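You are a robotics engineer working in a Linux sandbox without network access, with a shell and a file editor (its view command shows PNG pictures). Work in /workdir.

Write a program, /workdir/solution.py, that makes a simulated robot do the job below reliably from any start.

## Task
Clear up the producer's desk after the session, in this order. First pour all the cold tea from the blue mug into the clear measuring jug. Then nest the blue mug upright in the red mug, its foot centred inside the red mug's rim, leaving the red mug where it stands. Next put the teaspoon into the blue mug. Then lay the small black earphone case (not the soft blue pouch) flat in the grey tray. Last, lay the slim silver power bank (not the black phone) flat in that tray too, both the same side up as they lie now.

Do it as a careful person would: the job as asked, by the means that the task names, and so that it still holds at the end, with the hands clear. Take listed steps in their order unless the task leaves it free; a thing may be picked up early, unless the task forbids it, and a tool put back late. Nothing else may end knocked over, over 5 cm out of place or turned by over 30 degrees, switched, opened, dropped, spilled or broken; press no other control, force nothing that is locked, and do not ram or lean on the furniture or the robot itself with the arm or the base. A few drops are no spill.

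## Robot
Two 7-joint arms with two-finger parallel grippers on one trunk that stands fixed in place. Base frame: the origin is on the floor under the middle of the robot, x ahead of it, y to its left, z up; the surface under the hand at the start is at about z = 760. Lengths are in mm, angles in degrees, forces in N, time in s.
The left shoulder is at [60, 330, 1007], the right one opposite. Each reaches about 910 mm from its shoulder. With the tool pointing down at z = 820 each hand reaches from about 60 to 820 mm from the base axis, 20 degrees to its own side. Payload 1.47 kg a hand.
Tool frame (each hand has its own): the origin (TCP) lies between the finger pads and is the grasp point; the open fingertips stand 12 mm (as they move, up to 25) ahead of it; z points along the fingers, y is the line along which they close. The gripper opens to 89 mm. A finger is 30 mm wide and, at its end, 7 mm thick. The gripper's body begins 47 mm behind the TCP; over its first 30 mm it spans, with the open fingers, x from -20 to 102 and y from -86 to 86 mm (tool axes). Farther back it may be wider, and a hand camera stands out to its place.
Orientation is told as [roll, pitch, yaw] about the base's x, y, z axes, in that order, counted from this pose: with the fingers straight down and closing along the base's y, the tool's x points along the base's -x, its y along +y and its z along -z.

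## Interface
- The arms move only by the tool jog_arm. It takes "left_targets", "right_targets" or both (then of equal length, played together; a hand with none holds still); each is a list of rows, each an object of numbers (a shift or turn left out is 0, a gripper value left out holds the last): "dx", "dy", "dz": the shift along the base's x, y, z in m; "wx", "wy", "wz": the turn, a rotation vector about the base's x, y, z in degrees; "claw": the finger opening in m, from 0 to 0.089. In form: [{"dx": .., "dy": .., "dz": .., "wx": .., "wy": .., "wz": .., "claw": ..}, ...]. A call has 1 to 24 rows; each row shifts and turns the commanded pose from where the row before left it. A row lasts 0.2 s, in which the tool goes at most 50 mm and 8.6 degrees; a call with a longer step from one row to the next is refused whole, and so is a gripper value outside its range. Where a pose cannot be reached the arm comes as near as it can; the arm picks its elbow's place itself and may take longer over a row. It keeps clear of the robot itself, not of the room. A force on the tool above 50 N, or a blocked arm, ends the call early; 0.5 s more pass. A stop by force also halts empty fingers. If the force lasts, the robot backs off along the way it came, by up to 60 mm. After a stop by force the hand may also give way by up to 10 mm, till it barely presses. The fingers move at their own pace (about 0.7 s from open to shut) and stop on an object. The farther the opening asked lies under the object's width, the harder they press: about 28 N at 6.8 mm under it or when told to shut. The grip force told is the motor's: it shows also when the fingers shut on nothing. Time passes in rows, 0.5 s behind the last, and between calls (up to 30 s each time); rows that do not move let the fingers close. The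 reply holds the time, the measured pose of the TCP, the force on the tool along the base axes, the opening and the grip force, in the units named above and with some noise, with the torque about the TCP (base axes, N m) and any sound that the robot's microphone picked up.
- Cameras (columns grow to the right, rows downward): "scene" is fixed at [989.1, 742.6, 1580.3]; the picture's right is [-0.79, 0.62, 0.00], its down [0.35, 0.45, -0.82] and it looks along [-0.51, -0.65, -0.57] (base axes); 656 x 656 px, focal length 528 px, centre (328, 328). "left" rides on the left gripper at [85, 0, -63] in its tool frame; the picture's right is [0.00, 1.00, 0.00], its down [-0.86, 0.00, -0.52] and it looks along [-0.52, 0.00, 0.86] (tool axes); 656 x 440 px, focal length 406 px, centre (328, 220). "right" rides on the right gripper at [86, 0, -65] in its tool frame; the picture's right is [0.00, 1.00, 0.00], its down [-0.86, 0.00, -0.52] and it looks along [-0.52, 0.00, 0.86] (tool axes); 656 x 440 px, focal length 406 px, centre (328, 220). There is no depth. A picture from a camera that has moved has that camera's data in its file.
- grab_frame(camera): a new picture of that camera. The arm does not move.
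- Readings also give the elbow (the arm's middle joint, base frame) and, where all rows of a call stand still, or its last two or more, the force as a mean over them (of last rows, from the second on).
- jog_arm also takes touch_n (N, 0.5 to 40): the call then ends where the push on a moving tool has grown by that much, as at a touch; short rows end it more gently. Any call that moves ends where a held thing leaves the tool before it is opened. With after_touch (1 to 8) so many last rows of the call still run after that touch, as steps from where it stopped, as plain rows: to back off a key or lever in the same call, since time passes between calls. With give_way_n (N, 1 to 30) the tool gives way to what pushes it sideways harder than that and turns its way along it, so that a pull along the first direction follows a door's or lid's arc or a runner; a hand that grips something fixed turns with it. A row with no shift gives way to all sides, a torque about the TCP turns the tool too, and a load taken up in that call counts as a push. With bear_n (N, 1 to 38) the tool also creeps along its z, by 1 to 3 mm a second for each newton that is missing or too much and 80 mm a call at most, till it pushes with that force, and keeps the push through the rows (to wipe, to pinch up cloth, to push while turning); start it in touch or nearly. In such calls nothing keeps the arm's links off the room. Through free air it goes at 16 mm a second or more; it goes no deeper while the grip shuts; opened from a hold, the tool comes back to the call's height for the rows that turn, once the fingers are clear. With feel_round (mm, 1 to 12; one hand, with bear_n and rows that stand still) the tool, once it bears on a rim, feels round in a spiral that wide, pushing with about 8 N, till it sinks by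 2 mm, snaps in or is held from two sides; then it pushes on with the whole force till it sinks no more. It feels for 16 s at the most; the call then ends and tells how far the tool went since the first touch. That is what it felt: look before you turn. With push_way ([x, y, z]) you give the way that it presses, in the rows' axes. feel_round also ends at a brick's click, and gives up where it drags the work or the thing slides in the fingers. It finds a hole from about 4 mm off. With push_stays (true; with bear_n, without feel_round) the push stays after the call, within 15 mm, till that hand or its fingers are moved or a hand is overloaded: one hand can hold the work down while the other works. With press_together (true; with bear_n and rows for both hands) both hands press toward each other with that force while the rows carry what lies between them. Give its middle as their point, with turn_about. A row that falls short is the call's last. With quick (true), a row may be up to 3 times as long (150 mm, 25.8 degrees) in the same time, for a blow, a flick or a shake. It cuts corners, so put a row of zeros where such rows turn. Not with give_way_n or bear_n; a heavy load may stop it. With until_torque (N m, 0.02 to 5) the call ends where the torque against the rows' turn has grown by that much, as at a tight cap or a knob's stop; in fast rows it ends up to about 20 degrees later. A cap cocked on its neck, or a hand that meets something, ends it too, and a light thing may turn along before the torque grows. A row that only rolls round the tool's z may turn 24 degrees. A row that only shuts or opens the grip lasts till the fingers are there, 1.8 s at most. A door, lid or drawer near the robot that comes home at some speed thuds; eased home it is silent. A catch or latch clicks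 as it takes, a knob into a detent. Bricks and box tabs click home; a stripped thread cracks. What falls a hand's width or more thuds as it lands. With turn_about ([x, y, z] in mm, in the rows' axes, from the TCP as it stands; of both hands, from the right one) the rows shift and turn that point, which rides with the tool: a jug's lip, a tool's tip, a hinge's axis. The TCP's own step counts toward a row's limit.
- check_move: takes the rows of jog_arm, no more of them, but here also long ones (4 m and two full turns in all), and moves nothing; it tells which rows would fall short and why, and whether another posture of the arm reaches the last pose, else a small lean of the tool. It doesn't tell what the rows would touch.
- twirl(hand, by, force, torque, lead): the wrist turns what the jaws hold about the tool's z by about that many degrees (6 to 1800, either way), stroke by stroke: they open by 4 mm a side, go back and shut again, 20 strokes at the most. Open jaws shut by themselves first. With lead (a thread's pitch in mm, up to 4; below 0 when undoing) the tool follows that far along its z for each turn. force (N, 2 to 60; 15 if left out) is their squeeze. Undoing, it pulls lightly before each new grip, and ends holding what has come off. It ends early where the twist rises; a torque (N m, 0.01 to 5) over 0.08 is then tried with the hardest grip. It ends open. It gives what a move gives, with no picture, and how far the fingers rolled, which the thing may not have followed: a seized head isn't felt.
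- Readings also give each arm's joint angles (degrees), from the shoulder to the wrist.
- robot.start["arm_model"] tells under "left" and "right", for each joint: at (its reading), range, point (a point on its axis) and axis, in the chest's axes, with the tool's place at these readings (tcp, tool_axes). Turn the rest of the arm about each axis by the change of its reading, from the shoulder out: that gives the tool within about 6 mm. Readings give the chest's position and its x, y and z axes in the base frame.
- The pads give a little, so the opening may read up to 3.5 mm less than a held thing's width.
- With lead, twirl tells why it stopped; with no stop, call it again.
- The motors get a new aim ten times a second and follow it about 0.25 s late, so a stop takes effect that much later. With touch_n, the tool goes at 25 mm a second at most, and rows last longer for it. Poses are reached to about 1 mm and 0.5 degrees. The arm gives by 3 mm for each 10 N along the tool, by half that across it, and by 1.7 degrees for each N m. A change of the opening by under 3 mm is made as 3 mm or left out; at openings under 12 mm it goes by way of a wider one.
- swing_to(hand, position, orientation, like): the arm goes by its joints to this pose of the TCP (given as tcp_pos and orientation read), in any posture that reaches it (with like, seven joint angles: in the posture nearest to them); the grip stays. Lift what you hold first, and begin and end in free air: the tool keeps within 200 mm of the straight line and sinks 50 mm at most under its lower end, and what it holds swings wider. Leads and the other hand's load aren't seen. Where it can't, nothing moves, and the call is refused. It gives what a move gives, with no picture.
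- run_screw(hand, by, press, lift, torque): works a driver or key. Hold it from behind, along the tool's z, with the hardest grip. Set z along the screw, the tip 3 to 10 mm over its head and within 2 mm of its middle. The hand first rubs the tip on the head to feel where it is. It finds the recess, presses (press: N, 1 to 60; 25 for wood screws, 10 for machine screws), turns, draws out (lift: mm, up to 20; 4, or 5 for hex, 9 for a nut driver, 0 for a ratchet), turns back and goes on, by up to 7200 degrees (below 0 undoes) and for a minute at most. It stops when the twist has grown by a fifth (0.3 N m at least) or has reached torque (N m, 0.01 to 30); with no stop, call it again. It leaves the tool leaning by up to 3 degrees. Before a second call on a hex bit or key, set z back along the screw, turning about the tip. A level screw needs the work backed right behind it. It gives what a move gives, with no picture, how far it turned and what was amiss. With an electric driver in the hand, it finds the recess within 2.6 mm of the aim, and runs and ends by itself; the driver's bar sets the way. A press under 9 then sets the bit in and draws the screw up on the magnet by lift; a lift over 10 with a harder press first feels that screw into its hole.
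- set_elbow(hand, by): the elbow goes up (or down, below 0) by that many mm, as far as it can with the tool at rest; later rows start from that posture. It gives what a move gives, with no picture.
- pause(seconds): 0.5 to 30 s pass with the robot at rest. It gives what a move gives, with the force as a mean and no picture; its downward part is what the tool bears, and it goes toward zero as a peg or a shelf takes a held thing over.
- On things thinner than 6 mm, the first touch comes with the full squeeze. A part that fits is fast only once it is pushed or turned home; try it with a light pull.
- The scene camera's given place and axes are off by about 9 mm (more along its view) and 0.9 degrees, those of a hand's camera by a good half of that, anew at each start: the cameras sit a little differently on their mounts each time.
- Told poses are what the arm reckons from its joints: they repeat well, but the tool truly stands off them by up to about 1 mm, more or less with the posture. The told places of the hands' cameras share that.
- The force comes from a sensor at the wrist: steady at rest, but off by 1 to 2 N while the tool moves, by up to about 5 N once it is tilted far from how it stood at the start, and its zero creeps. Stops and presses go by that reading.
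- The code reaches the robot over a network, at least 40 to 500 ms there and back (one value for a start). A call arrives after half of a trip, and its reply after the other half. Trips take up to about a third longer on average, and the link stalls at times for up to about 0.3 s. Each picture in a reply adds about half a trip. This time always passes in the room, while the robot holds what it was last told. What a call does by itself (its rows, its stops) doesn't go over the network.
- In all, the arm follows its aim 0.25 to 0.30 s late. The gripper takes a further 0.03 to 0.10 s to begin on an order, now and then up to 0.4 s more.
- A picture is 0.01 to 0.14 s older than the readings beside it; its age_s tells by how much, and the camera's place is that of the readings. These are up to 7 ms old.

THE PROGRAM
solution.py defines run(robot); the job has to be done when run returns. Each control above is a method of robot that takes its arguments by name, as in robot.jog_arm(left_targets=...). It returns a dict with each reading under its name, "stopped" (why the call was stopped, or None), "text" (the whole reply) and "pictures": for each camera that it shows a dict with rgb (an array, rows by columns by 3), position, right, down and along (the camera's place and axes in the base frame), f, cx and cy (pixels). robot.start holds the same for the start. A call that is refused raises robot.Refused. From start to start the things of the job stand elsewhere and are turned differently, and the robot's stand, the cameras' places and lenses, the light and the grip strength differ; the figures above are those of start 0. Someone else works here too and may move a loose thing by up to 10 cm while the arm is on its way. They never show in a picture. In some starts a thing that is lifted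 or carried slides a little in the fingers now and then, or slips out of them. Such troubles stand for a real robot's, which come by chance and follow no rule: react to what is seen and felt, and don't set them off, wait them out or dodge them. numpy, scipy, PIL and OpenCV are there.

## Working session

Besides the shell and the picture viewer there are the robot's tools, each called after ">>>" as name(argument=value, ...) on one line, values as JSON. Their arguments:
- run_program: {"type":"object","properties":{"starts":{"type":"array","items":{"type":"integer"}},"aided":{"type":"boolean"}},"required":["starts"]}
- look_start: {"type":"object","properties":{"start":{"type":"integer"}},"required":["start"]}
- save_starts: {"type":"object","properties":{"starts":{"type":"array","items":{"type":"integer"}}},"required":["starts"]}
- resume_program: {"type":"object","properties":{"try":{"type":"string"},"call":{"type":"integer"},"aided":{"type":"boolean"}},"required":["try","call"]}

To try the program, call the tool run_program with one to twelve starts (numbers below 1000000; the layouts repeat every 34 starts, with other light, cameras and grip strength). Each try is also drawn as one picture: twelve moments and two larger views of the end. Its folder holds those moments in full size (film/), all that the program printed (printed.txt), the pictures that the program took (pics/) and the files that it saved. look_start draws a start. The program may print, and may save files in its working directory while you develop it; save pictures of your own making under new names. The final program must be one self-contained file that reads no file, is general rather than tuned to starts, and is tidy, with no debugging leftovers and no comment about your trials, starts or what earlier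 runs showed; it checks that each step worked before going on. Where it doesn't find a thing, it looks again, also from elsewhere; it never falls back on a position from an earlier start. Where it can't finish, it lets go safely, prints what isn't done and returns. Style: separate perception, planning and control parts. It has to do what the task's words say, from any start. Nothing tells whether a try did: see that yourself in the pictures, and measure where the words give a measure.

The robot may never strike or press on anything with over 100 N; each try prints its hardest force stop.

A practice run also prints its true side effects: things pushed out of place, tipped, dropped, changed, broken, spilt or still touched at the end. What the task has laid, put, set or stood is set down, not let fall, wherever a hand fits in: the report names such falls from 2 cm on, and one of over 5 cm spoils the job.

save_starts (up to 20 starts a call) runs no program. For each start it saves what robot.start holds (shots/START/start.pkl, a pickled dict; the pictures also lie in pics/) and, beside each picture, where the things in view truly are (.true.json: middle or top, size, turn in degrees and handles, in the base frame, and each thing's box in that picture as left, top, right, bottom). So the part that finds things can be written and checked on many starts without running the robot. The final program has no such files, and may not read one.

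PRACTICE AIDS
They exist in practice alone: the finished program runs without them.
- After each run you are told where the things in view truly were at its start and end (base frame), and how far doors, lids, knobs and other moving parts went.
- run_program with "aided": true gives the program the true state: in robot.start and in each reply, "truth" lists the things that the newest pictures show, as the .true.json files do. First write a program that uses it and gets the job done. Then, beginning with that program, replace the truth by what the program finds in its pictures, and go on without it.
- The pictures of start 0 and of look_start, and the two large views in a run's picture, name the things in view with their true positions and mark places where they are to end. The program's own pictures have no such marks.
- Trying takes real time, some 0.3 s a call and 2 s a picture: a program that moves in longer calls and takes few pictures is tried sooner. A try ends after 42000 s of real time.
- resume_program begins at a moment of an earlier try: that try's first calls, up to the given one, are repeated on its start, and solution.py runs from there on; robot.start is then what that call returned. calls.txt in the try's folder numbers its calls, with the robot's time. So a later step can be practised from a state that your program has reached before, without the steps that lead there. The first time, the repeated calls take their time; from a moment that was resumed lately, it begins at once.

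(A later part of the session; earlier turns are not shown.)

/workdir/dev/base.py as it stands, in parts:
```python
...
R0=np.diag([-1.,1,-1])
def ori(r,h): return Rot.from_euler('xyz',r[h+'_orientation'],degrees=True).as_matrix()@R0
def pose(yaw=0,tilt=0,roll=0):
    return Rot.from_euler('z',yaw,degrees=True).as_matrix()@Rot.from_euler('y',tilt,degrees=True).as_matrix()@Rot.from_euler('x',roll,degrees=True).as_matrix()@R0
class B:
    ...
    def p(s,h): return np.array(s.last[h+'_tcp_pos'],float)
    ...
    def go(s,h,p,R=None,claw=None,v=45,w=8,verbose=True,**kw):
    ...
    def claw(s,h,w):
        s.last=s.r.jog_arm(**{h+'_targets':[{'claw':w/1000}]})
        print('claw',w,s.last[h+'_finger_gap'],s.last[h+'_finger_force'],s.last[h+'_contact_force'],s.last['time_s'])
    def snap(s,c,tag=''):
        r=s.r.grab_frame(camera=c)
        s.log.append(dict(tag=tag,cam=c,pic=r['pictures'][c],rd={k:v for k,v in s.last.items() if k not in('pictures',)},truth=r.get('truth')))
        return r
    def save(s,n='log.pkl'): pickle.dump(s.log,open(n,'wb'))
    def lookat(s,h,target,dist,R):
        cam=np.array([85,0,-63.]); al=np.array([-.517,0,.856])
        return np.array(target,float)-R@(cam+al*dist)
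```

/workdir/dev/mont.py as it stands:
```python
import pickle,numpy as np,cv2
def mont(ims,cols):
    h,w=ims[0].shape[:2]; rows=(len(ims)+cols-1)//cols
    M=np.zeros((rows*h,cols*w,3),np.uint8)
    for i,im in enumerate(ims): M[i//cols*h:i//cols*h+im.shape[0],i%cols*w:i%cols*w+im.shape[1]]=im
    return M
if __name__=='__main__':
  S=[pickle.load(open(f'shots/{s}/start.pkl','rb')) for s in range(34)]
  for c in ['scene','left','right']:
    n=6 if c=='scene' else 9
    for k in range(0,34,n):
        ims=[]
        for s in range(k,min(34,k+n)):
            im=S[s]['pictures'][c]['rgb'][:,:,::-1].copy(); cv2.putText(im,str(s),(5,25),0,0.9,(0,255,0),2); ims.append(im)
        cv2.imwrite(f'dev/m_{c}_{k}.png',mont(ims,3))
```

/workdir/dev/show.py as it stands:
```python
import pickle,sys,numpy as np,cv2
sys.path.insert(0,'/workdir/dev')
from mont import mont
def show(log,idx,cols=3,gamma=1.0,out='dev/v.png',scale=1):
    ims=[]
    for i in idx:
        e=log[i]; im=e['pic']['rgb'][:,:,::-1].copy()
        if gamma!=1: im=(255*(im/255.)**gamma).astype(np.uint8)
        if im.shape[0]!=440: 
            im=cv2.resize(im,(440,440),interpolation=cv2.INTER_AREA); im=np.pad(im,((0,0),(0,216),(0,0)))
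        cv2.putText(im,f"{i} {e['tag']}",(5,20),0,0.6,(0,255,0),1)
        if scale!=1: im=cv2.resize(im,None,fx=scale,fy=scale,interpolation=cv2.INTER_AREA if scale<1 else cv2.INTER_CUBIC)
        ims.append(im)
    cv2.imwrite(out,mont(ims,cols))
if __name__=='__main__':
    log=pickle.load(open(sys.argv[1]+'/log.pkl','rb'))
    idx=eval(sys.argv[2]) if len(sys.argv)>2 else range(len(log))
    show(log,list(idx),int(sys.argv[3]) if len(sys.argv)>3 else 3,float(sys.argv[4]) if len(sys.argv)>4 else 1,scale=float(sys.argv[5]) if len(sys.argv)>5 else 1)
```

View /workdir/dev/v.png

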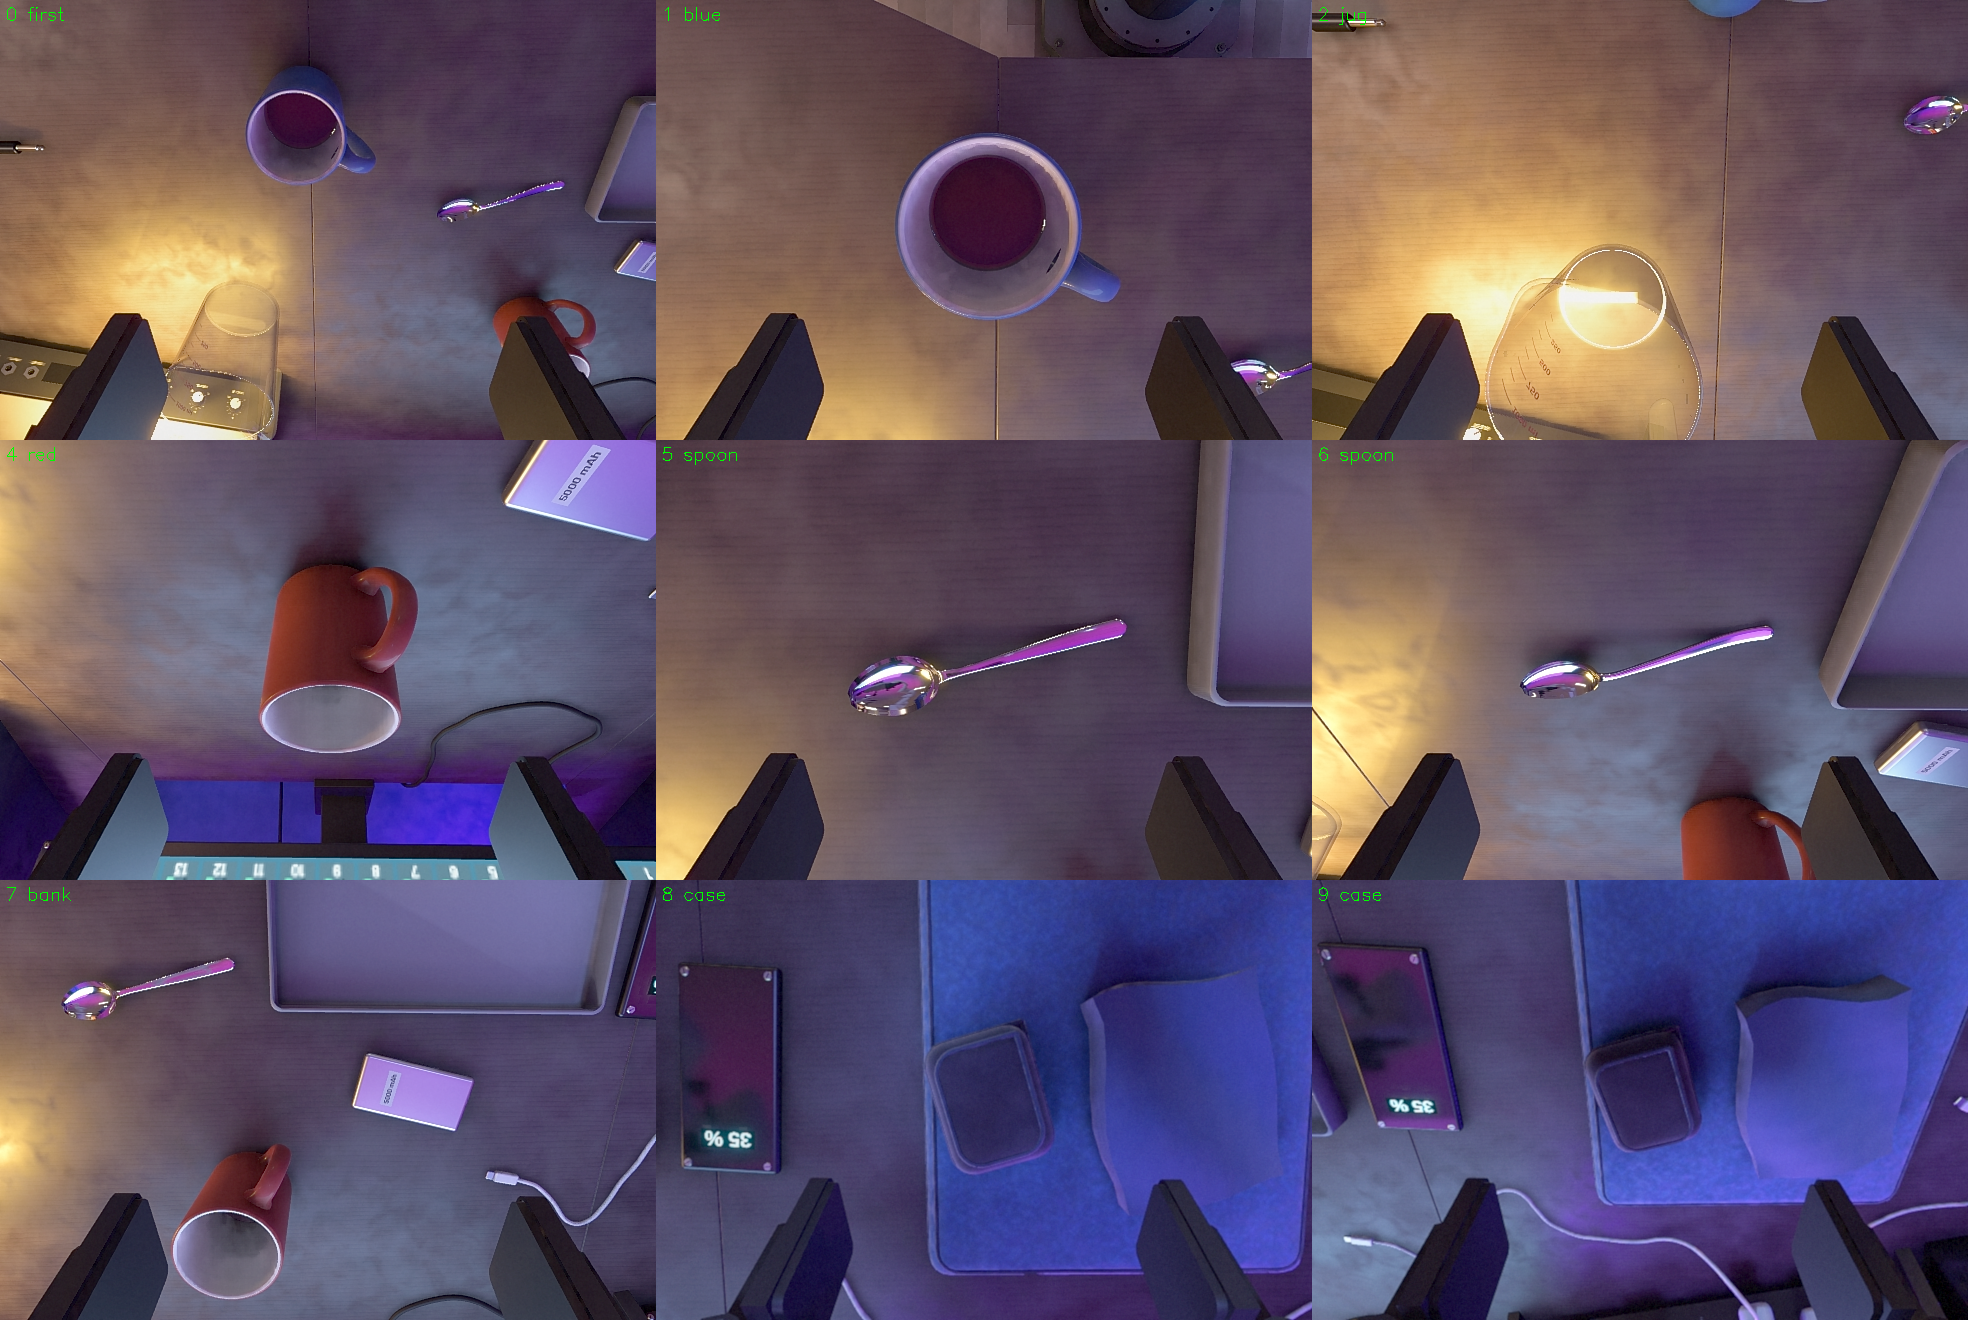

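```bash
cd /workdir; cat > dev/kin.py <<'E'
import numpy as np
from scipy.spatial.transform import Rotation as Rot
def rotm(axis,ang):
    x,y,z=axis; c,s=np.cos(ang),np.sin(ang); K=np.array([[0,-z,y],[z,0,-x],[-y,x,0]])
    return np.eye(3)+s*K+(1-c)*K@K
class Kin:
    def __init__(s,start,h):
        m=start['arm_model'][h]; o=np.array(start['chest position'])
        s.at=np.array(m['at']); s.rng=np.array(m['range']); s.pt=np.array(m['point'])+o
        s.ax=np.array(m['axis']); s.ax/=np.linalg.norm(s.ax,axis=1)[:,None]
        s.tcp=np.array(m['tcp'])+o; s.R=np.array(m['tool_axes']).T
    def fk(s,q):
        R=np.eye(3); t=np.zeros(3); P=[];A=[]
        for i in range(7):
            P.append(R@s.pt[i]+t); A.append(R@s.ax[i])
            Q=rotm(s.ax[i],np.radians(q[i]-s.at[i])); t=t+R@(s.pt[i]-Q@s.pt[i]); R=R@Q
        return R@s.tcp+t,R@s.R,np.array(P),np.array(A)
    def ik(s,p,R,q0,pref=None,it=100):
        q=np.array(q0,float)
        for k in range(it):
            t,Q,P,A=s.fk(q)
            e=np.r_[(p-t)/300,Rot.from_matrix(R@Q.T).as_rotvec()]
            J=np.vstack([np.cross(A,t-P).T/300,A.T])
            Ji=J.T@np.linalg.inv(J@J.T+1e-3*np.eye(6))
            dq=Ji@e
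            if pref is not None and k<it-20: dq+=0.2*(np.eye(7)-Ji@J)@np.radians(pref-q)
            dq*=min(1,0.3/max(np.abs(dq).max(),1e-9))
            q=np.clip(q+np.degrees(dq),s.rng[:,0]+2,s.rng[:,1]-2)
        return q,np.linalg.norm(e[:3])*300,np.degrees(np.linalg.norm(e[3:]))
E
cat > dev/t.py <<'E'
import sys,pickle; sys.path.insert(0,'dev')
from kin import *; from base import *
np.set_printoptions(precision=1,suppress=True,linewidth=150)
st=pickle.load(open('shots/0/start.pkl','rb')); log=pickle.load(open('runs/003_start0/log.pkl','rb'))
for e in log:
    h=e['cam']; k=Kin(st,h); t,R,P,A=k.fk(e['rd'][h+'_joint angles'])
    print(t-e['rd'][h+'_tcp_pos'],Rot.from_matrix(R@ori(e['rd'],h).T).as_rotvec(degrees=True),P[3]-e['rd'][h+'_elbow'], e['rd'][h+'_elbow'],P[4], R.T@(e['pic']['position']-e['rd'][h+'_tcp_pos']))
for h in ['left','right']:
    k=Kin(st,h); t,R,P,A=k.fk(np.zeros(7)); print(t,'\n',R,'\n',P,'\n',A)
    print(k.ik(np.array([600,330*(1 if h=='left' else -1),1000.]),pose(180,31),[0,0,0,60,0,60,0],pref=np.array([0,0,0,60,0,60,0.])))
E
python3 dev/t.py
```

```text
[-0.1 -0.   0. ] [-0.1 -0.   0. ] [ 0.3  0.2 -0.2] [17.9, -491.1, 1254.1] [ 332.7 -365.  1346. ] [ 86.6   0.2 -66.2]
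[-0.3  0.3  0.2] [-0.  0. -0.] [ 0.2 -0.4  0.6] [161.1, -473.0, 1246.8] [ 496.  -385.  1188.7] [ 87.2   0.4 -65.8]
[ 0.1  0.1 -0.1] [0. 0. 0.] [0.1 0.3 0. ] [327.0, -373.9, 1131.0] [ 642.7 -423.6 1276.5] [ 87.    0.3 -65.7]
[ 0.2 -0.1  0.2] [-0.  0.  0.] [ 0.  -0.4 -0. ] [330.9, -357.0, 1127.2] [ 648.1 -397.4 1272.6] [ 86.8   0.2 -65.9]
[-0.4  0.5 -0.2] [0.  0.  0.1] [-0.1  0.5 -0.3] [276.9, -417.0, 1192.0] [ 494.6 -142.4 1163.9] [ 85.5  -0.1 -65.6]
[-0.2  0.7  0.2] [0.  0.  0.1] [-0.1  0.8  0.7] [329.0, -401.0, 1112.8] [ 615.6 -197.5 1118.1] [ 86.5  -0.5 -65.4]
[0.4 0.6 0.6] [-0.  -0.1  0. ] [ 0.1  0.5 -0.3] [214.9, -496.1, 1200.1] [ 410.  -213.5 1124.3] [ 86.1  -0.  -66. ]
[-0.2 -0.3 -0.2] [-0.1  0.  -0. ] [-0.4  0.  -0. ] [295.1, -198.0, 1134.1] [ 575.9  -39.4 1272.1] [ 86.8  -0.2 -65.5]
[ 0.2 -0.3  0.5] [-0.1 -0.1 -0.1] [-0.1  0.4  0.4] [204.0, 512.0, 1193.0] [ 553.1  480.3 1210.6] [ 84.3   0.4 -62.9]
[0.1 0.1 0.2] [ 0.  -0.1  0.1] [-0.3  0.5  0.7] [25.0, 544.0, 1209.9] [ 370.2  484.  1226.5] [ 84.    0.4 -62.3]
[ -41.   330.1 1889.4] 
 [[-1. -0.  0.]
 [ 0. -1. -0.]
 [ 0. -0.  1.]] 
 [[  60.   330.1 1007.1]
 [  60.   330.1 1007.1]
 [  60.   330.1 1300.1]
 [ 112.5  330.1 1300.1]
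 [  35.   330.1 1642.6]
 [  35.   330.1 1642.6]
 [ -41.   330.1 1739.6]] 
 [[ 0.  0. -1.]
 [ 0.  1.  0.]
 [ 0.  0. -1.]
 [ 0.  1. -0.]
 [ 0.  0. -1.]
 [ 0.  1. -0.]
 [-0.  0. -1.]]
(array([  0. ,  -5.9,   0. , 130.6,  -0. ,  24.2,   0. ]), np.float64(4.2537719614005497e-13), np.float64(2.1053761150087272e-14))
[ -41.2 -329.9 1889.2] 
 [[-1. -0. -0.]
 [ 0. -1.  0.]
 [-0.  0.  1.]] 
 [[  60.  -329.9 1007.1]
 [  60.  -329.9 1007.1]
 [  60.  -329.9 1300.1]
 [ 112.5 -330.  1300.1]
 [  35.  -329.8 1642.5]
 [  35.  -329.8 1642.5]
 [ -41.1 -329.9 1739.5]] 
 [[ 0.  0.  1.]
 [-0.  1.  0.]
 [ 0.  0.  1.]
 [ 0.  1. -0.]
 [ 0.  0.  1.]
 [ 0.  1. -0.]
 [-0.  0.  1.]]
(array([ -0. ,  -5.9,   0. , 130.7,   0. ,  24.2,  -0. ]), np.float64(4.099037227506403e-13), np.float64(1.2173562737137643e-13))
```

```bash
cd /workdir; cat >> dev/base.py <<'E'
def lean(az,tilt,roll=0): return pose(az+180,tilt,roll)
def rpy(R): return Rot.from_matrix(R@R0).as_euler('xyz',degrees=True)
def swing(b,h,p,R):
    k=Kin(b.r.start,h); p=np.array(p,float)
    a=np.degrees(np.arctan2(p[1]-k.pt[0][1],p[0]-k.pt[0][0]))*(1 if h=='right' else -1)
    pref=np.array([a,0,0,90,0,60,0.])
    q,e1,e2=k.ik(p,R,pref,pref)
    print('ik',np.round(q),round(e1,1),round(e2,1))
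    try:
        b.last=b.r.swing_to(hand=h,position=[float(v) for v in p],orientation=[float(v) for v in rpy(R)],like=[float(v) for v in q])
    except b.r.Refused as e: print('refused',e); return
    print(h,'swing',np.round(p),'->',b.last[h+'_tcp_pos'],b.last[h+'_orientation'],'J',b.last[h+'_joint angles'],b.last['time_s'],b.last['stopped'])
def settle(b): b.last=b.r.pause(seconds=0.5)
E
cat dev/kin.py dev/base.py > solution.py; cat >> solution.py <<'E'
def run(robot):
    b=B(robot)
    b.go('left',[350,300,1200])
    swing(b,'right',[500,-330,1150],lean(0,31)); settle(b); b.snap('right','sv')
    swing(b,'left',[450,300,1150],lean(0,31)); settle(b); b.snap('left','sv')
    b.go('right',[700,-420,1130],lean(0,45)); settle(b); b.snap('right','far')
    b.go('right',[650,-330,1130],lean(-20,70)); settle(b); b.snap('right','far')
    b.go('right',[650,-200,1130],lean(10,70)); settle(b); b.snap('right','far')
    b.go('right',[660,-445,1050],lean(0,31)); settle(b); b.snap('right','jug')
    b.go('right',[520,-445,1000],lean(0,70)); settle(b); b.snap('right','jug')
    b.go('right',[520,-330,1000],lean(0,40)); settle(b)
    az=16; R=lean(az,40); g=np.array([427,-357,832.])
    b.go('right',g-R[:,2]*120+[0,0,40],R); settle(b); b.snap('right','pre')
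    b.go('right',g-R[:,2]*20+[0,0,45],R); settle(b); b.snap('right','pre')
    b.go('right',g,R,touch_n=6); settle(b); b.snap('right','at')
    b.claw('right',0); settle(b); b.snap('right','held')
    b.go('right',g+[0,0,30],R,v=10); settle(b); print(b.last['text'])
    b.go('right',[550,-200,1020],lean(0,40),v=25); settle(b); b.snap('right','held'); print(b.last['text'])
    b.snap('scene')
    R=Rot.from_euler('z',-90,degrees=True).as_matrix()@pose(0,-59)
    for t,d in [([550,-200,990],260),([470,-200,1080],380)]:
        swing(b,'left',b.lookat('left',t,d,R),R); settle(b); b.snap('left','side')
    b.save()
E
```

```text
(no output)
```

>>> run_program(starts=[0], aided=true)

```text
start 0: the program ran to its end; ended at 64 s after 48 calls; force stops 0; side effects: tea mug is still touched; picture: runs/004_start0/film.png
truly, at the start (base frame, mm): mug middle [436.0, -341.0, 807.0], turned 61.0 degrees; measuring jug middle [712.0, -439.0, 832.0], turned 27.0 degrees; mug middle [694.0, -63.0, 807.0], turned 149.0 degrees; teaspoon middle [528.0, -143.0, 767.0], turned -75.0 degrees; earphone case middle [491.0, 459.0, 809.0], turned -74.0 degrees; drive tray top [480.0, 80.0, 763.0], turned -90.0 degrees; slim power bank middle [613.0, 70.0, 766.0], turned 167.0 degrees
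truly, at the end (base frame, mm): mug middle [564.0, -187.0, 995.0], turned 46.0 degrees; measuring jug middle [712.0, -439.0, 832.0], turned 27.0 degrees; mug middle [694.0, -63.0, 807.0], turned 149.0 degrees; teaspoon middle [528.0, -143.0, 767.0], turned -75.0 degrees; earphone case middle [491.0, 459.0, 809.0], turned -74.0 degrees; drive tray top [480.0, 80.0, 763.0], turned -90.0 degrees; slim power bank middle [613.0, 70.0, 766.0], turned 167.0 degrees; drive tray middle [480.0, 80.0, 772.0], turned -90.0 degrees; mobile phone middle [475.0, 269.0, 764.0], turned -93.0 degrees; right light bar power key middle [894.0, -442.0, 960.0], slid to -0.0 (shut 0.0, open 3.0); laptop lead plug middle [694.0, 159.0, 763.0], turned -100.0 degrees; microphone preamp gain knob middle [851.0, -470.0, 875.0], turned to -0.0 degrees (shut 0.0, open 270.0); headphone amplifier singer level knob middle [832.0, -460.0, 810.0], turned to -0.0 degrees (shut 0.0, open 270.0); right light bar middle [912.0, -442.0, 1091.0], turned -90.0 degrees
truly, parts that move: microphone preamp gain knob turns from 0 (shut) to 270 (open) degrees: -0 at the start, -0 to -0 on the way, -0 at the end; headphone amplifier singer level knob turns from 0 (shut) to 270 (open) degrees: -0 at the start, -0 to -0 on the way, -0 at the end; headphone amplifier drums level knob turns from 0 (shut) to 270 (open) degrees: -0 at the start, -0 to -0 on the way, -0 at the end; headphone amplifier guest level knob turns from 0 (shut) to 270 (open) degrees: -0 at the start, -0 to -0 on the way, -0 at the end; right light bar power key slides from 0 (shut) to 3 (open) mm: -0 at the start, -0 to -0 on the way, -0 at the end; microphone preamp low cut selector turns from 0 (shut) to 120 (open) degrees: -0 at the start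, -0 to -0 on the way, -0 at the end; microphone preamp pad switch turns from -7 (shut) to 7 (open) degrees: -7 at the start, -7 to -7 on the way, -7 at the end; wide screen power key slides from 0 (shut) to 3 (open) mm: -0 at the start, -0 to -0 on the way, -0 at the end
]
right go [ 427. -357.  832.] -> [426.4, -356.5, 831.5] [0.1, 40.0, -163.8] J [54.9, -61.4, -95.1, 162.7, -114.7, 25.7, 41.5] F [-0.3, 0.3, 0.1] gap 88.8 0.1 t 45.2 None []
claw 0 78.4 28.0 [0.2, -0.3, -0.1] 48.5
right go [ 427. -357.  862.] -> [427.0, -357.1, 862.1] [0.0, 39.9, -163.8] J [49.6, -58.4, -86.1, 164.3, -102.0, 23.9, 35.0] F [0.0, 0.3, -3.6] gap 78.4 27.9 t 51.4 None []
time_s: 52.5
left_tcp_pos: [449.9, 300.2, 1150.0]
left_orientation: [-0.1, 30.9, -180.0]
left_contact_force: [-0.7, -0.2, -0.1]
left_mean force: [-0.65, -0.25, -0.14]
left_torque: [0.03, -0.08, 0.0]
left_finger_gap: 88.8
left_finger_force: 0.1
left_joint angles: [2.2, -39.8, 2.6, 133.1, -1.0, 55.8, 5.0]
left_elbow: [-86.9, 333.1, 1266.0]
right_tcp_pos: [427.1, -357.0, 862.2]
right_orientation: [0.1, 40.0, -163.8]
right_contact_force: [-0.2, 0.3, -3.8]
right_mean force: [-0.05, 0.22, -3.99]
right_torque: [-0.04, -0.02, -0.06]
right_finger_gap: 78.4
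right_finger_force: 28.6
right_joint angles: [49.7, -58.4, -86.1, 164.3, -102.0, 23.9, 35.1]
right_elbow: [-60.1, -553.2, 1163.1]
chest position: [0.0, 0.1, 1007.1]
chest axes: [[1.0, 0.0, -0.0001], [0.0, 1.0, 0.0], [0.0001, 0.0, 1.0]]
right go [ 550 -200 1020] -> [550.5, -199.7, 1019.6] [-0.3, 39.9, 179.7] J [88.5, -36.9, -62.0, 134.8, -74.6, 46.0, 69.0] F [-0.2, 0.4, -3.9] gap 78.4 28.3 t 55.5 None []
time_s: 56.6
left_tcp_pos: [450.1, 299.9, 1149.9]
left_orientation: [-0.1, 30.9, -180.0]
left_contact_force: [-0.3, -0.2, -0.6]
left_mean force: [-0.31, -0.1, -0.6]
left_torque: [0.01, -0.06, -0.01]
left_finger_gap: 88.8
left_finger_force: 0.0
left_joint angles: [2.2, -39.8, 2.6, 133.1, -1.0, 55.8, 5.1]
left_elbow: [-86.9, 333.1, 1266.0]
right_tcp_pos: [550.7, -199.5, 1019.5]
right_orientation: [-0.2, 40.0, 179.8]
right_contact_force: [-0.1, 0.2, -3.8]
right_mean force: [-0.03, 0.3, -3.85]
right_torque: [-0.03, 0.0, -0.04]
right_finger_gap: 78.4
right_finger_force: 27.7
right_joint angles: [88.5, -36.8, -62.0, 134.8, -74.6, 46.0, 69.0]
right_elbow: [102.0, -487.0, 1256.2]
chest position: [0.1, 0.1, 1007.1]
chest axes: [[1.0, 0.0, -0.0001], [0.0, 1.0, 0.0], [0.0001, 0.0, 1.0]]
ik [ 25.  13.  -3. 107.  71.  58.  72.] 0.0 0.0
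left swing [ 550.  -38. 1030.] -> [550.1, -38.3, 1029.9] [-0.7, -58.9, -89.5] J [23.1, 12.7, -1.3, 107.1, 70.2, 58.2, 72.3] 59.4 None
ik [ 23. -12. -13. 122.  60.  71.  78.] 0.0 0.0
left swing [ 470.   82. 1120.] -> [470.0, 82.4, 1120.1] [-0.1, -58.9, -89.8] J [21.7, -12.4, -12.4, 121.9, 60.0, 71.1, 77.9] 62.6 None
```

```bash
cd /workdir; head -14 runs/004_start0/printed.txt | cut -c1-220; python3 dev/show.py runs/004_start0 "[0,1,2,3,4,5,6,7,8,9,10,11]" 3 0.7; cp dev/v.png dev/v1.png; python3 dev/show.py runs/004_start0 "[13,14]" 2 0.6 1.5
```

```text
left go [ 350  300 1200] -> [350.3, 299.6, 1200.0] [0.0, 0.0, 0.0] J [32.7, -31.1, -15.9, 105.0, -8.4, 105.0, -163.2] F [-0.2, -0.4, 0.5] gap 88.8 0.1 t 2.5 None []
ik [ -0. -30.   0. 127.   0.  52.  -0.] 0.0 0.0
right swing [ 500. -330. 1150.] -> [499.7, -330.0, 1149.4] [0.0, 31.1, 179.9] J [0.4, -30.3, -0.3, 127.3, -0.4, 51.8, 0.4] 6.2 None
ik [  3. -40.   2. 133.  -1.  56.   5.] 0.0 0.0
left swing [ 450.  300. 1150.] -> [449.7, 300.0, 1150.4] [-0.1, 30.9, -180.0] J [2.2, -39.8, 2.6, 133.1, -1.0, 55.9, 5.1] 12.6 None
right go [ 700 -420 1130] -> [700.0, -418.8, 1131.5] [-0.3, 44.7, 179.8] J [1.1, 3.8, -10.2, 105.4, 15.6, 27.3, -19.8] F [-0.4, -0.1, 0.2] gap 88.8 0.0 t 16.6 None []
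right go [ 650 -330 1130] -> [650.4, -331.6, 1128.7] [0.4, 70.1, 160.2] J [-6.4, -8.2, 7.1, 122.5, -98.0, 19.5, 106.8] F [0.2, 0.4, 0.0] gap 88.8 0.2 t 20.6 None []
right go [ 650 -200 1130] -> [650.5, -198.7, 1130.2] [-0.4, 69.8, -170.4] J [4.8, -1.5, 3.1, 108.5, -148.3, -3.8, 147.9] F [0.2, 0.9, 0.3] gap 88.8 0.0 t 23.8 None []
right go [ 660 -445 1050] -> [659.3, -444.3, 1050.7] [-0.4, 31.4, -179.9] J [92.9, -41.9, -86.8, 106.3, -53.0, 50.1, 20.7] F [0.0, 0.6, -0.2] gap 88.8 0.1 t 28.8 None []
right go [ 520 -445 1000] -> [519.8, -445.4, 999.5] [0.3, 70.3, -179.7] J [52.8, -65.7, -79.9, 148.5, -143.4, 20.0, 80.9] F [-0.5, 0.6, -0.3] gap 88.8 0.1 t 32.0 None []
right go [ 520 -330 1000] -> [519.3, -329.2, 999.9] [0.1, 39.8, -179.9] J [53.7, -38.9, -53.5, 147.2, -66.6, 29.9, 47.7] F [-0.4, 0.9, -0.1] gap 88.8 0.1 t 35.0 None []
right go [ 352.9 -378.3  963.9] -> [352.8, -378.2, 964.0] [0.2, 40.1, -163.8] J [21.8, -91.3, -54.2, 174.2, -55.4, 54.6, 1.2] F [0.1, 0.6, -0.2] gap 88.8 0.0 t 37.8 None []
right go [ 414.6 -360.5  892.3] -> [415.0, -360.6, 891.9] [0.1, 39.9, -163.9] J [40.6, -62.9, -76.5, 168.1, -87.4, 27.9, 23.6] F [0.1, 0.3, 0.1] gap 88.8 0.0 t 40.5 None []
right go [ 427. -357.  832.] -> [426.4, -356.5, 831.5] [0.1, 40.0, -163.8] J [54.9, -61.4, -95.1, 162.7, -114.7, 25.7, 41.5] F [-0.3, 0.3, 0.1] gap 88.8 0.1 t 45.2 None []
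```

View /workdir/dev/v1.png

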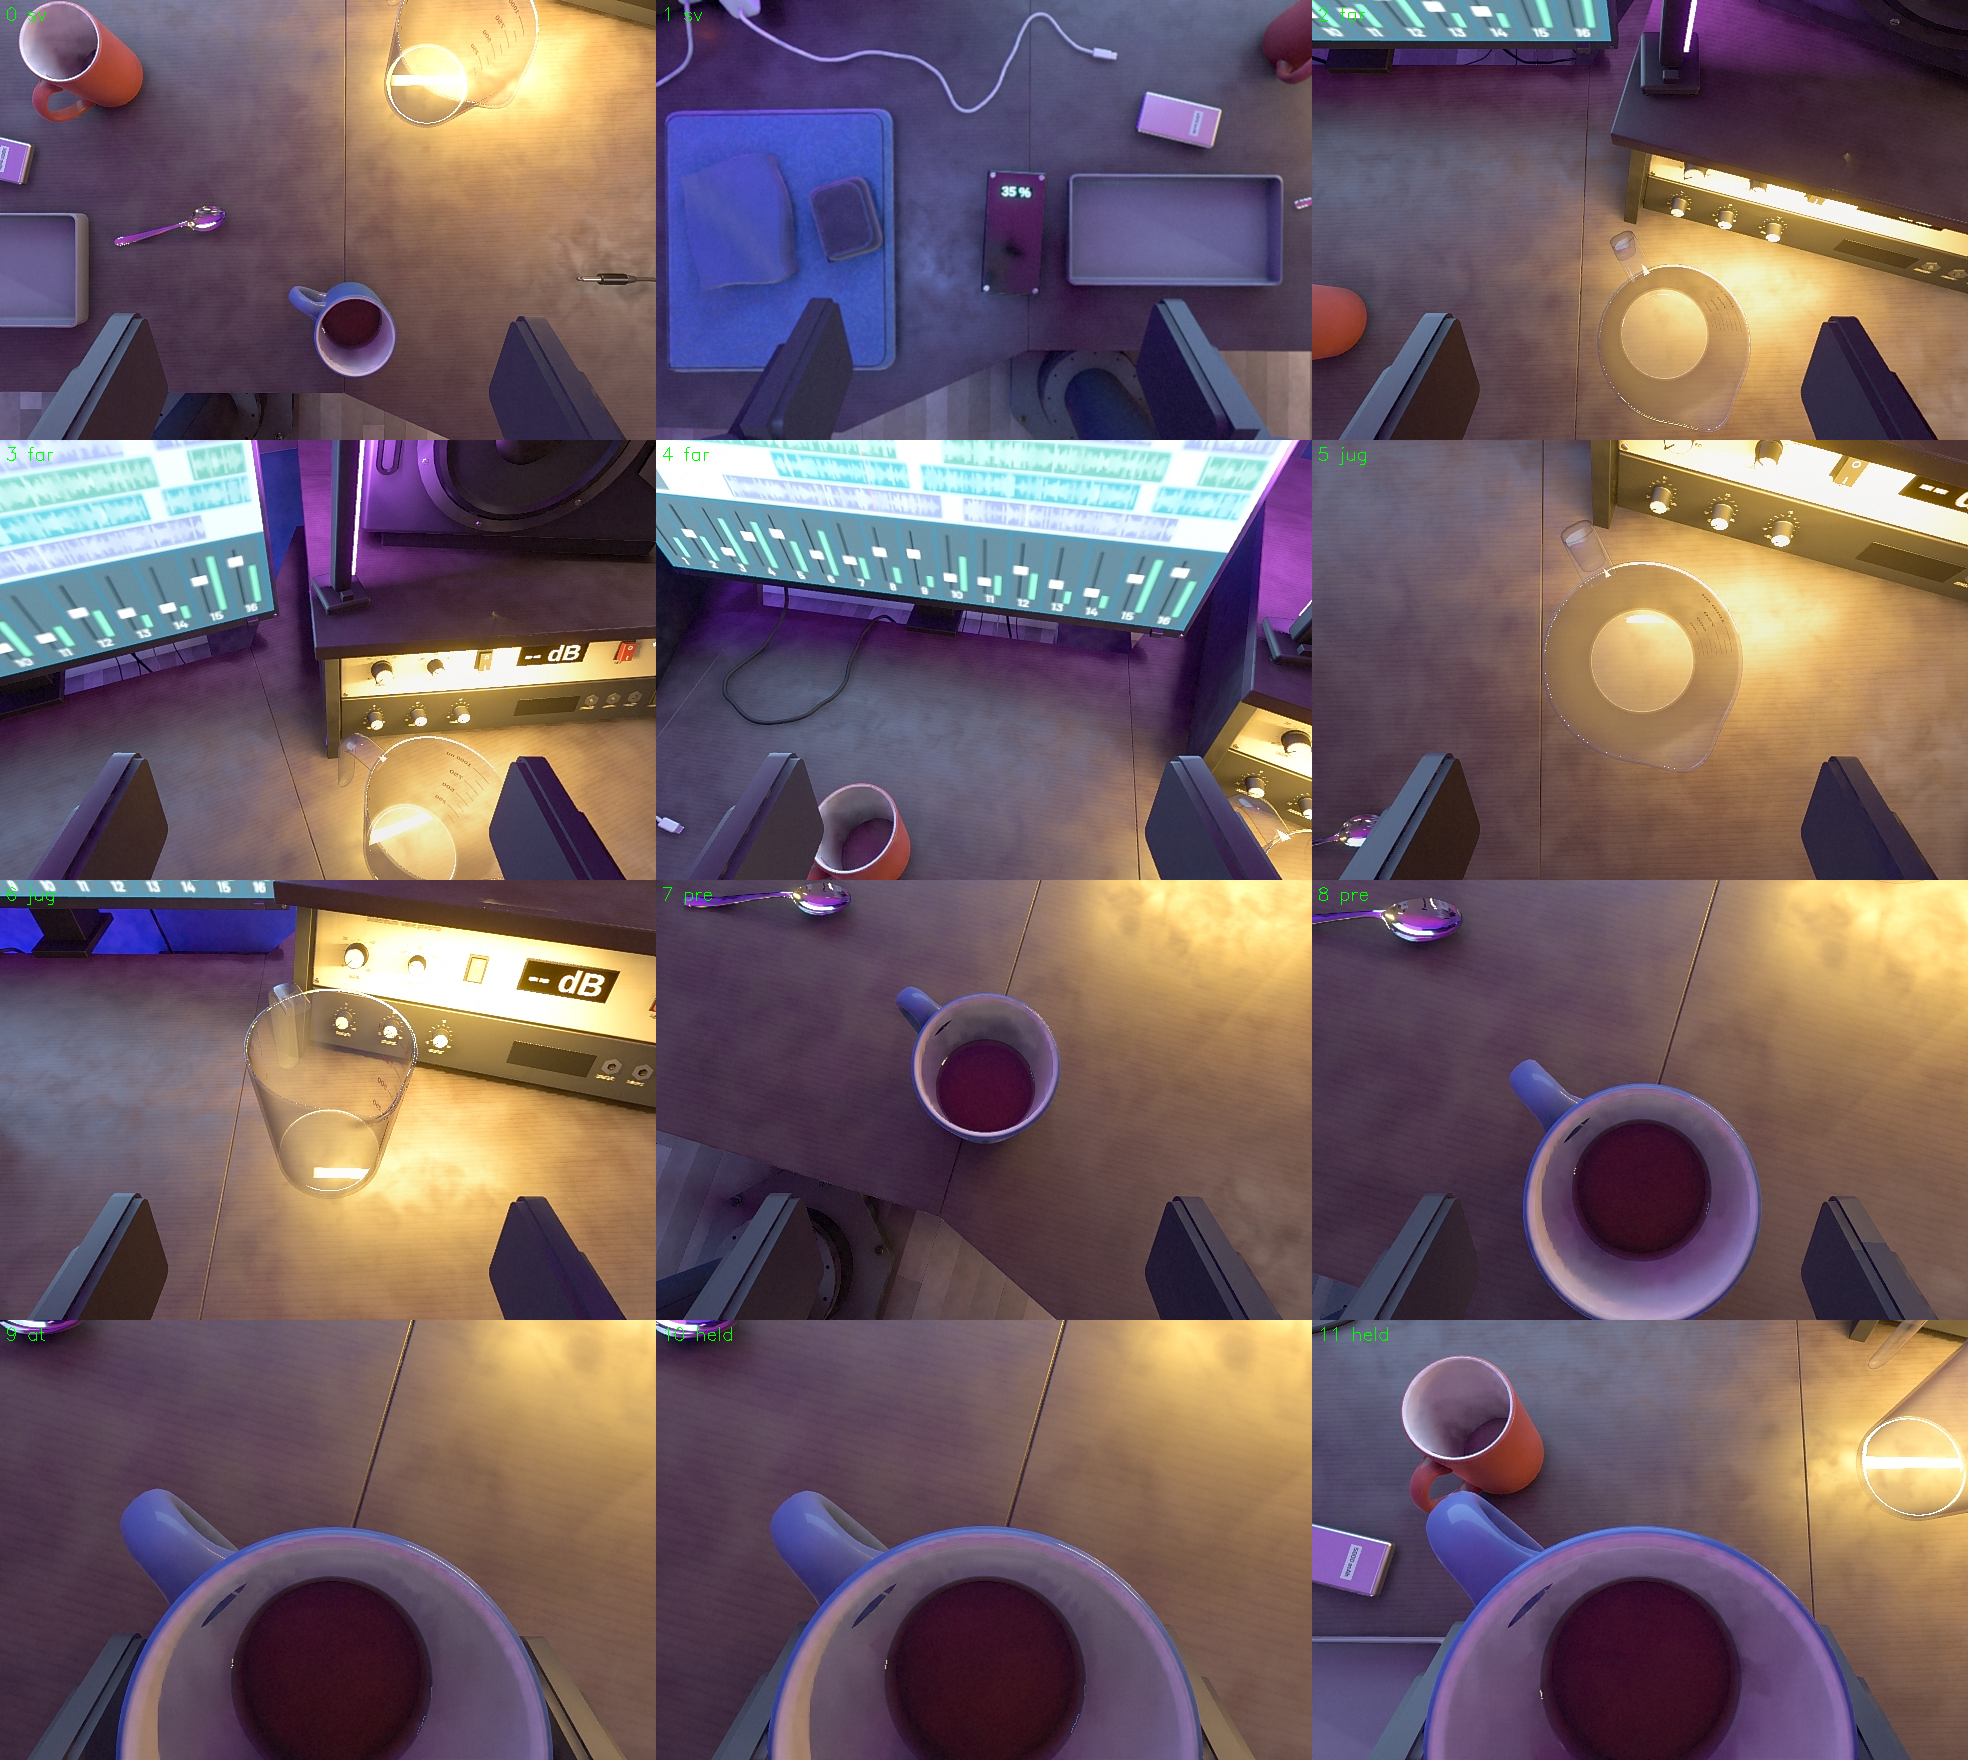

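View /workdir/dev/v.png

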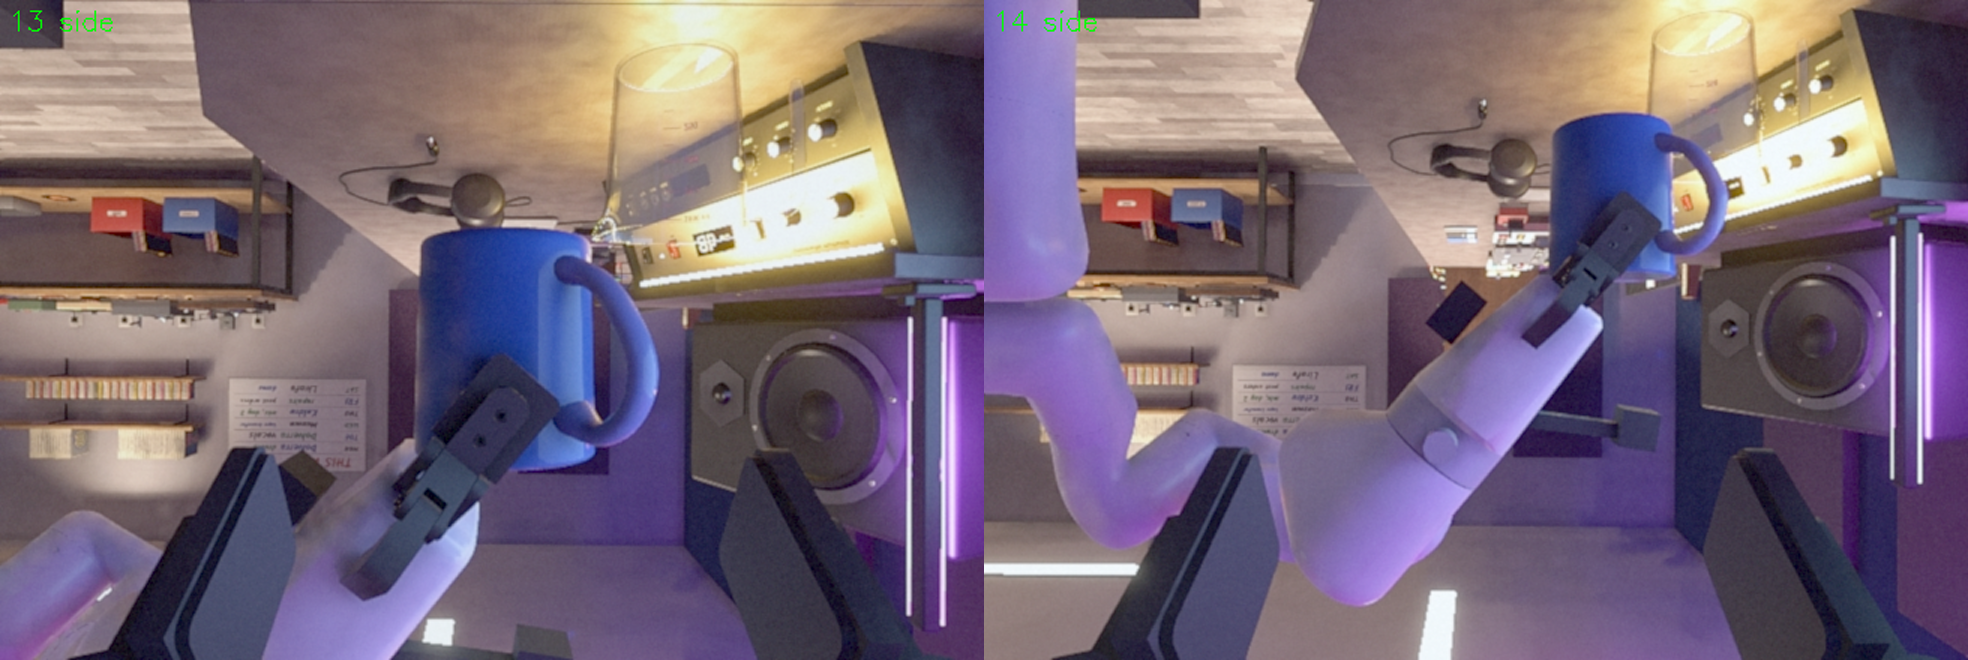

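```bash
cd /workdir; cat > dev/pourgeo.py <<'E'
import sys; sys.path.insert(0,'dev')
from kin import *; from base import *
np.set_printoptions(precision=0,suppress=True,linewidth=150)
def hand(g):
    S=[]
    for s in(-1,1):
        for x in(-10,0,10):
            for z in(11,1,-9,-19): S.append([x,s*(g/2+5),z,6.5])
        for x in (-5,5):
            S+= [[x,s*(g/2+12),-28,10],[x,s*(g/2+22),-40,11],[x,s*(g/2+30),-53,12],[x,s*(g/2+16),-68,13]]
        S+=[[0,s*28,-78,22],[0,s*22,-105,32],[88,s*8,-72,21]]
    S+=[[0,0,-78,22],[55,0,-92,15],[0,0,-135,42],[0,0,-170,46],[0,0,-210,48],[0,0,-250,55]]
    return np.array(S,float)
H=hand(78)
ang=np.radians(np.arange(0,360,15))
mug=np.array([[33*np.cos(a),33*np.sin(a),z,6] for a in ang for z in np.linspace(-6,-89,9)])
for al in(30,40,50,60):
  for lam in(0,20,30,45,60,75,90):
    R=lean(0,al); hp=H[:,:3]@R.T+[0,0,-23]
    P=np.vstack([hp,mug[:,:3]]); r=np.r_[H[:,3],mug[:,3]]
    d=np.array([np.cos(np.radians(lam)),np.sin(np.radians(lam)),0]); L=38*d; hs=[];sc=[]
    for phi in(30,45,60,75,90,100,110):
        M=rotm(np.cross([0,0,1],d),np.radians(phi)); Q=(P-L)@M.T
        rho=np.linalg.norm((Q-15*d)[:,:2],axis=1)
        gap=np.abs(rho-60); m=gap<r+8
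        hs.append(np.max(-Q[m,2]+np.sqrt((r[m]+8)**2-gap[m]**2)))
        st=np.array([[*(d[:2]*200*t),-4900*t*t] for t in np.linspace(0,.12,15)])
        sc.append(np.min(np.linalg.norm(Q[:len(H),None]-st,axis=2)-H[:,3:]))
    z=M@R[:,2]
    print(al,lam,'h',np.array(hs),'stream %.0f'%min(sc[1:]),'perp lean %.0f'%np.degrees(np.arcsin(np.sin(np.radians(al))*np.sin(np.radians(lam)))),'end tilt %.0f'%np.degrees(np.arccos(-z[2])))
E
python3 dev/pourgeo.py; cat runs/004_start0/calls.txt | sed -n 30,48p | tr '\n' ';'
```

```text
30 0 h [88. 57. 36. 21. 30. 45. 59.] stream 40 perp lean 0 end tilt 80
30 20 h [88. 57. 36. 21. 30. 45. 60.] stream 38 perp lean 10 end tilt 82
30 30 h [88. 57. 36. 21. 28. 43. 58.] stream 33 perp lean 14 end tilt 84
30 45 h [88. 57. 36. 21. 22. 37. 53.] stream 24 perp lean 21 end tilt 88
30 60 h [88. 57. 36. 23. 30. 34. 44.] stream 15 perp lean 26 end tilt 94
30 75 h [88. 57. 36. 31. 37. 40. 42.] stream 6 perp lean 29 end tilt 100
30 90 h [88. 57. 36. 26. 29. 33. 45.] stream -3 perp lean 30 end tilt 107
40 0 h [88. 57. 36. 21.  9. 23. 40.] stream 49 perp lean 0 end tilt 70
40 20 h [88. 57. 36. 21. 10. 25. 41.] stream 38 perp lean 13 end tilt 72
40 30 h [88. 57. 36. 21. 10. 25. 41.] stream 33 perp lean 19 end tilt 75
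40 45 h [88. 57. 36. 21. 11. 22. 39.] stream 24 perp lean 27 end tilt 80
40 60 h [88. 57. 36. 24. 27. 30. 35.] stream 16 perp lean 34 end tilt 88
40 75 h [88. 57. 36. 34. 38. 40. 42.] stream 8 perp lean 38 end tilt 96
40 90 h [88. 57. 36. 28. 35. 39. 42.] stream -1 perp lean 40 end tilt 105
50 0 h [88. 57. 36. 21.  9.  1. 14.] stream 48 perp lean 0 end tilt 60
50 20 h [88. 57. 36. 21.  9.  3. 18.] stream 37 perp lean 15 end tilt 63
50 30 h [88. 57. 36. 21.  9.  4. 19.] stream 32 perp lean 23 end tilt 66
50 45 h [88. 57. 36. 21. 11.  6. 21.] stream 24 perp lean 33 end tilt 73
50 60 h [88. 57. 36. 24. 22. 24. 27.] stream 16 perp lean 42 end tilt 82
50 75 h [88. 57. 36. 35. 38. 40. 42.] stream 9 perp lean 48 end tilt 92
50 90 h [88. 57. 36. 40. 44. 46. 47.] stream 3 perp lean 50 end tilt 103
60 0 h [88. 57. 36. 21.  9.  1. -7.] stream 47 perp lean 0 end tilt 50
60 20 h [88. 57. 36. 21.  9.  1. -7.] stream 36 perp lean 17 end tilt 54
60 30 h [88. 57. 36. 21.  9.  1. -5.] stream 30 perp lean 26 end tilt 58
60 45 h [88. 57. 36. 21. 11.  5.  2.] stream 22 perp lean 38 end tilt 66
60 60 h [88. 57. 36. 25. 18. 18. 18.] stream 16 perp lean 49 end tilt 76
60 75 h [88. 57. 36. 35. 37. 39. 39.] stream 10 perp lean 57 end tilt 88
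60 90 h [88. 57. 44. 47. 49. 49. 48.] stream 5 perp lean 60 end tilt 100
30 41.8 s grab_frame;31 45.2 s jog_arm;32 46.4 s pause;33 46.5 s grab_frame;34 48.5 s jog_arm;35 49.6 s pause;36 49.8 s grab_frame;37 51.4 s jog_arm;38 52.5 s pause;39 55.5 s jog_arm;40 56.6 s pause;41 56.8 s grab_frame;42 57.0 s grab_frame;43 59.4 s swing_to;44 60.6 s pause;45 60.8 s grab_frame;46 62.6 s swing_to;47 63.7 s pause;48 63.9 s grab_frame;
```

```bash
cd /workdir; cat >> dev/base.py <<'E'
def follow(b,h,poses,v=40,w=8,**kw):
    p0,Ra=b.p(h),b.R(h); rows=[]
    for p,R in poses:
        d=np.array(p,float)-p0; rv=Rot.from_matrix(R@Ra.T).as_rotvec(degrees=True)
        n=int(max(1,np.ceil(np.linalg.norm(d)/v),np.ceil(np.linalg.norm(rv)/w)))
        rows+=[dict(zip(['dx','dy','dz','wx','wy','wz'],map(float,list(d/n/1000)+list(rv/n))))]*n
        p0,Ra=np.array(p,float),R
    for i in range(0,len(rows),24):
        b.last=b.r.jog_arm(**{h+'_targets':rows[i:i+24]},**kw)
        if b.last['stopped']: break
    print(h,'follow',np.round(p0,1),'->',b.last[h+'_tcp_pos'],b.last[h+'_orientation'],'J',b.last[h+'_joint angles'],'F',b.last[h+'_contact_force'],'t',b.last['time_s'],b.last['stopped'])
E
cat dev/kin.py dev/base.py > solution.py; cat >> solution.py <<'E'
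def run(robot):
    b=B(robot); b.last=robot.pause(seconds=0.5)
    jug=np.array([700,-445,905.]); az=-55; D=np.radians(-100); d=np.array([np.cos(D),np.sin(D),0])
    Rh=lean(az,40)
    def at(phi):
        h=np.interp(phi,[0,30,45,60,75,90,100,110],[110,90,60,40,28,22,26,42])
        M=rotm(np.cross([0,0,1],d),np.radians(phi))
        return jug-15*d+[0,0,h]+M@(np.array([0,0,-23])-38*d),M@Rh
    R=Rot.from_euler('z',-60,degrees=True).as_matrix()@pose(0,-40)
    swing(b,'left',[450,-50,1020],R)
    follow(b,'right',[at(0)],v=25,w=6); settle(b); b.snap('right','p0'); print(b.last['right_mean force'])
    prev=0
    for phi in (30,45,60,70,80,90,100,110):
        follow(b,'right',[at(f) for f in np.linspace(prev,phi,int((phi-prev)/2.5)+1)[1:]]); prev=phi
        b.last=robot.pause(seconds=1.0); print(phi,b.last['right_mean force'],b.last['right_torque'],[l for l in b.last['text'].split('\n') if 'sound' in l or 'hear' in l])
        if phi>=60: b.snap('right',f'p{phi}')
        if phi in(80,110): b.snap('left',f'p{phi}')
    follow(b,'right',[at(f) for f in np.arange(105,-1,-5)]); settle(b); b.snap('right','back'); print(b.last['right_mean force'])
    red=np.array([694+19*np.cos(np.radians(-31)),-63+19*np.sin(np.radians(-31)),0])
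    R=lean(22,40)
    follow(b,'right',[(red+[-70,-28,990],R)]); settle(b); b.snap('right','red')
    follow(b,'right',[(red+[0,0,945],R)],v=15); settle(b); b.snap('right','red');print(b.last['right_tcp_pos'],b.last['right_mean force'])
    for i in range(3):
        b.last=robot.jog_arm(right_targets=[{'dz':0}]*2); print('zero',b.last['right_tcp_pos'],b.last['right_orientation'])
    print(b.snap('left','red')['truth'])
    b.save()
E
```

```text
(no output)
```

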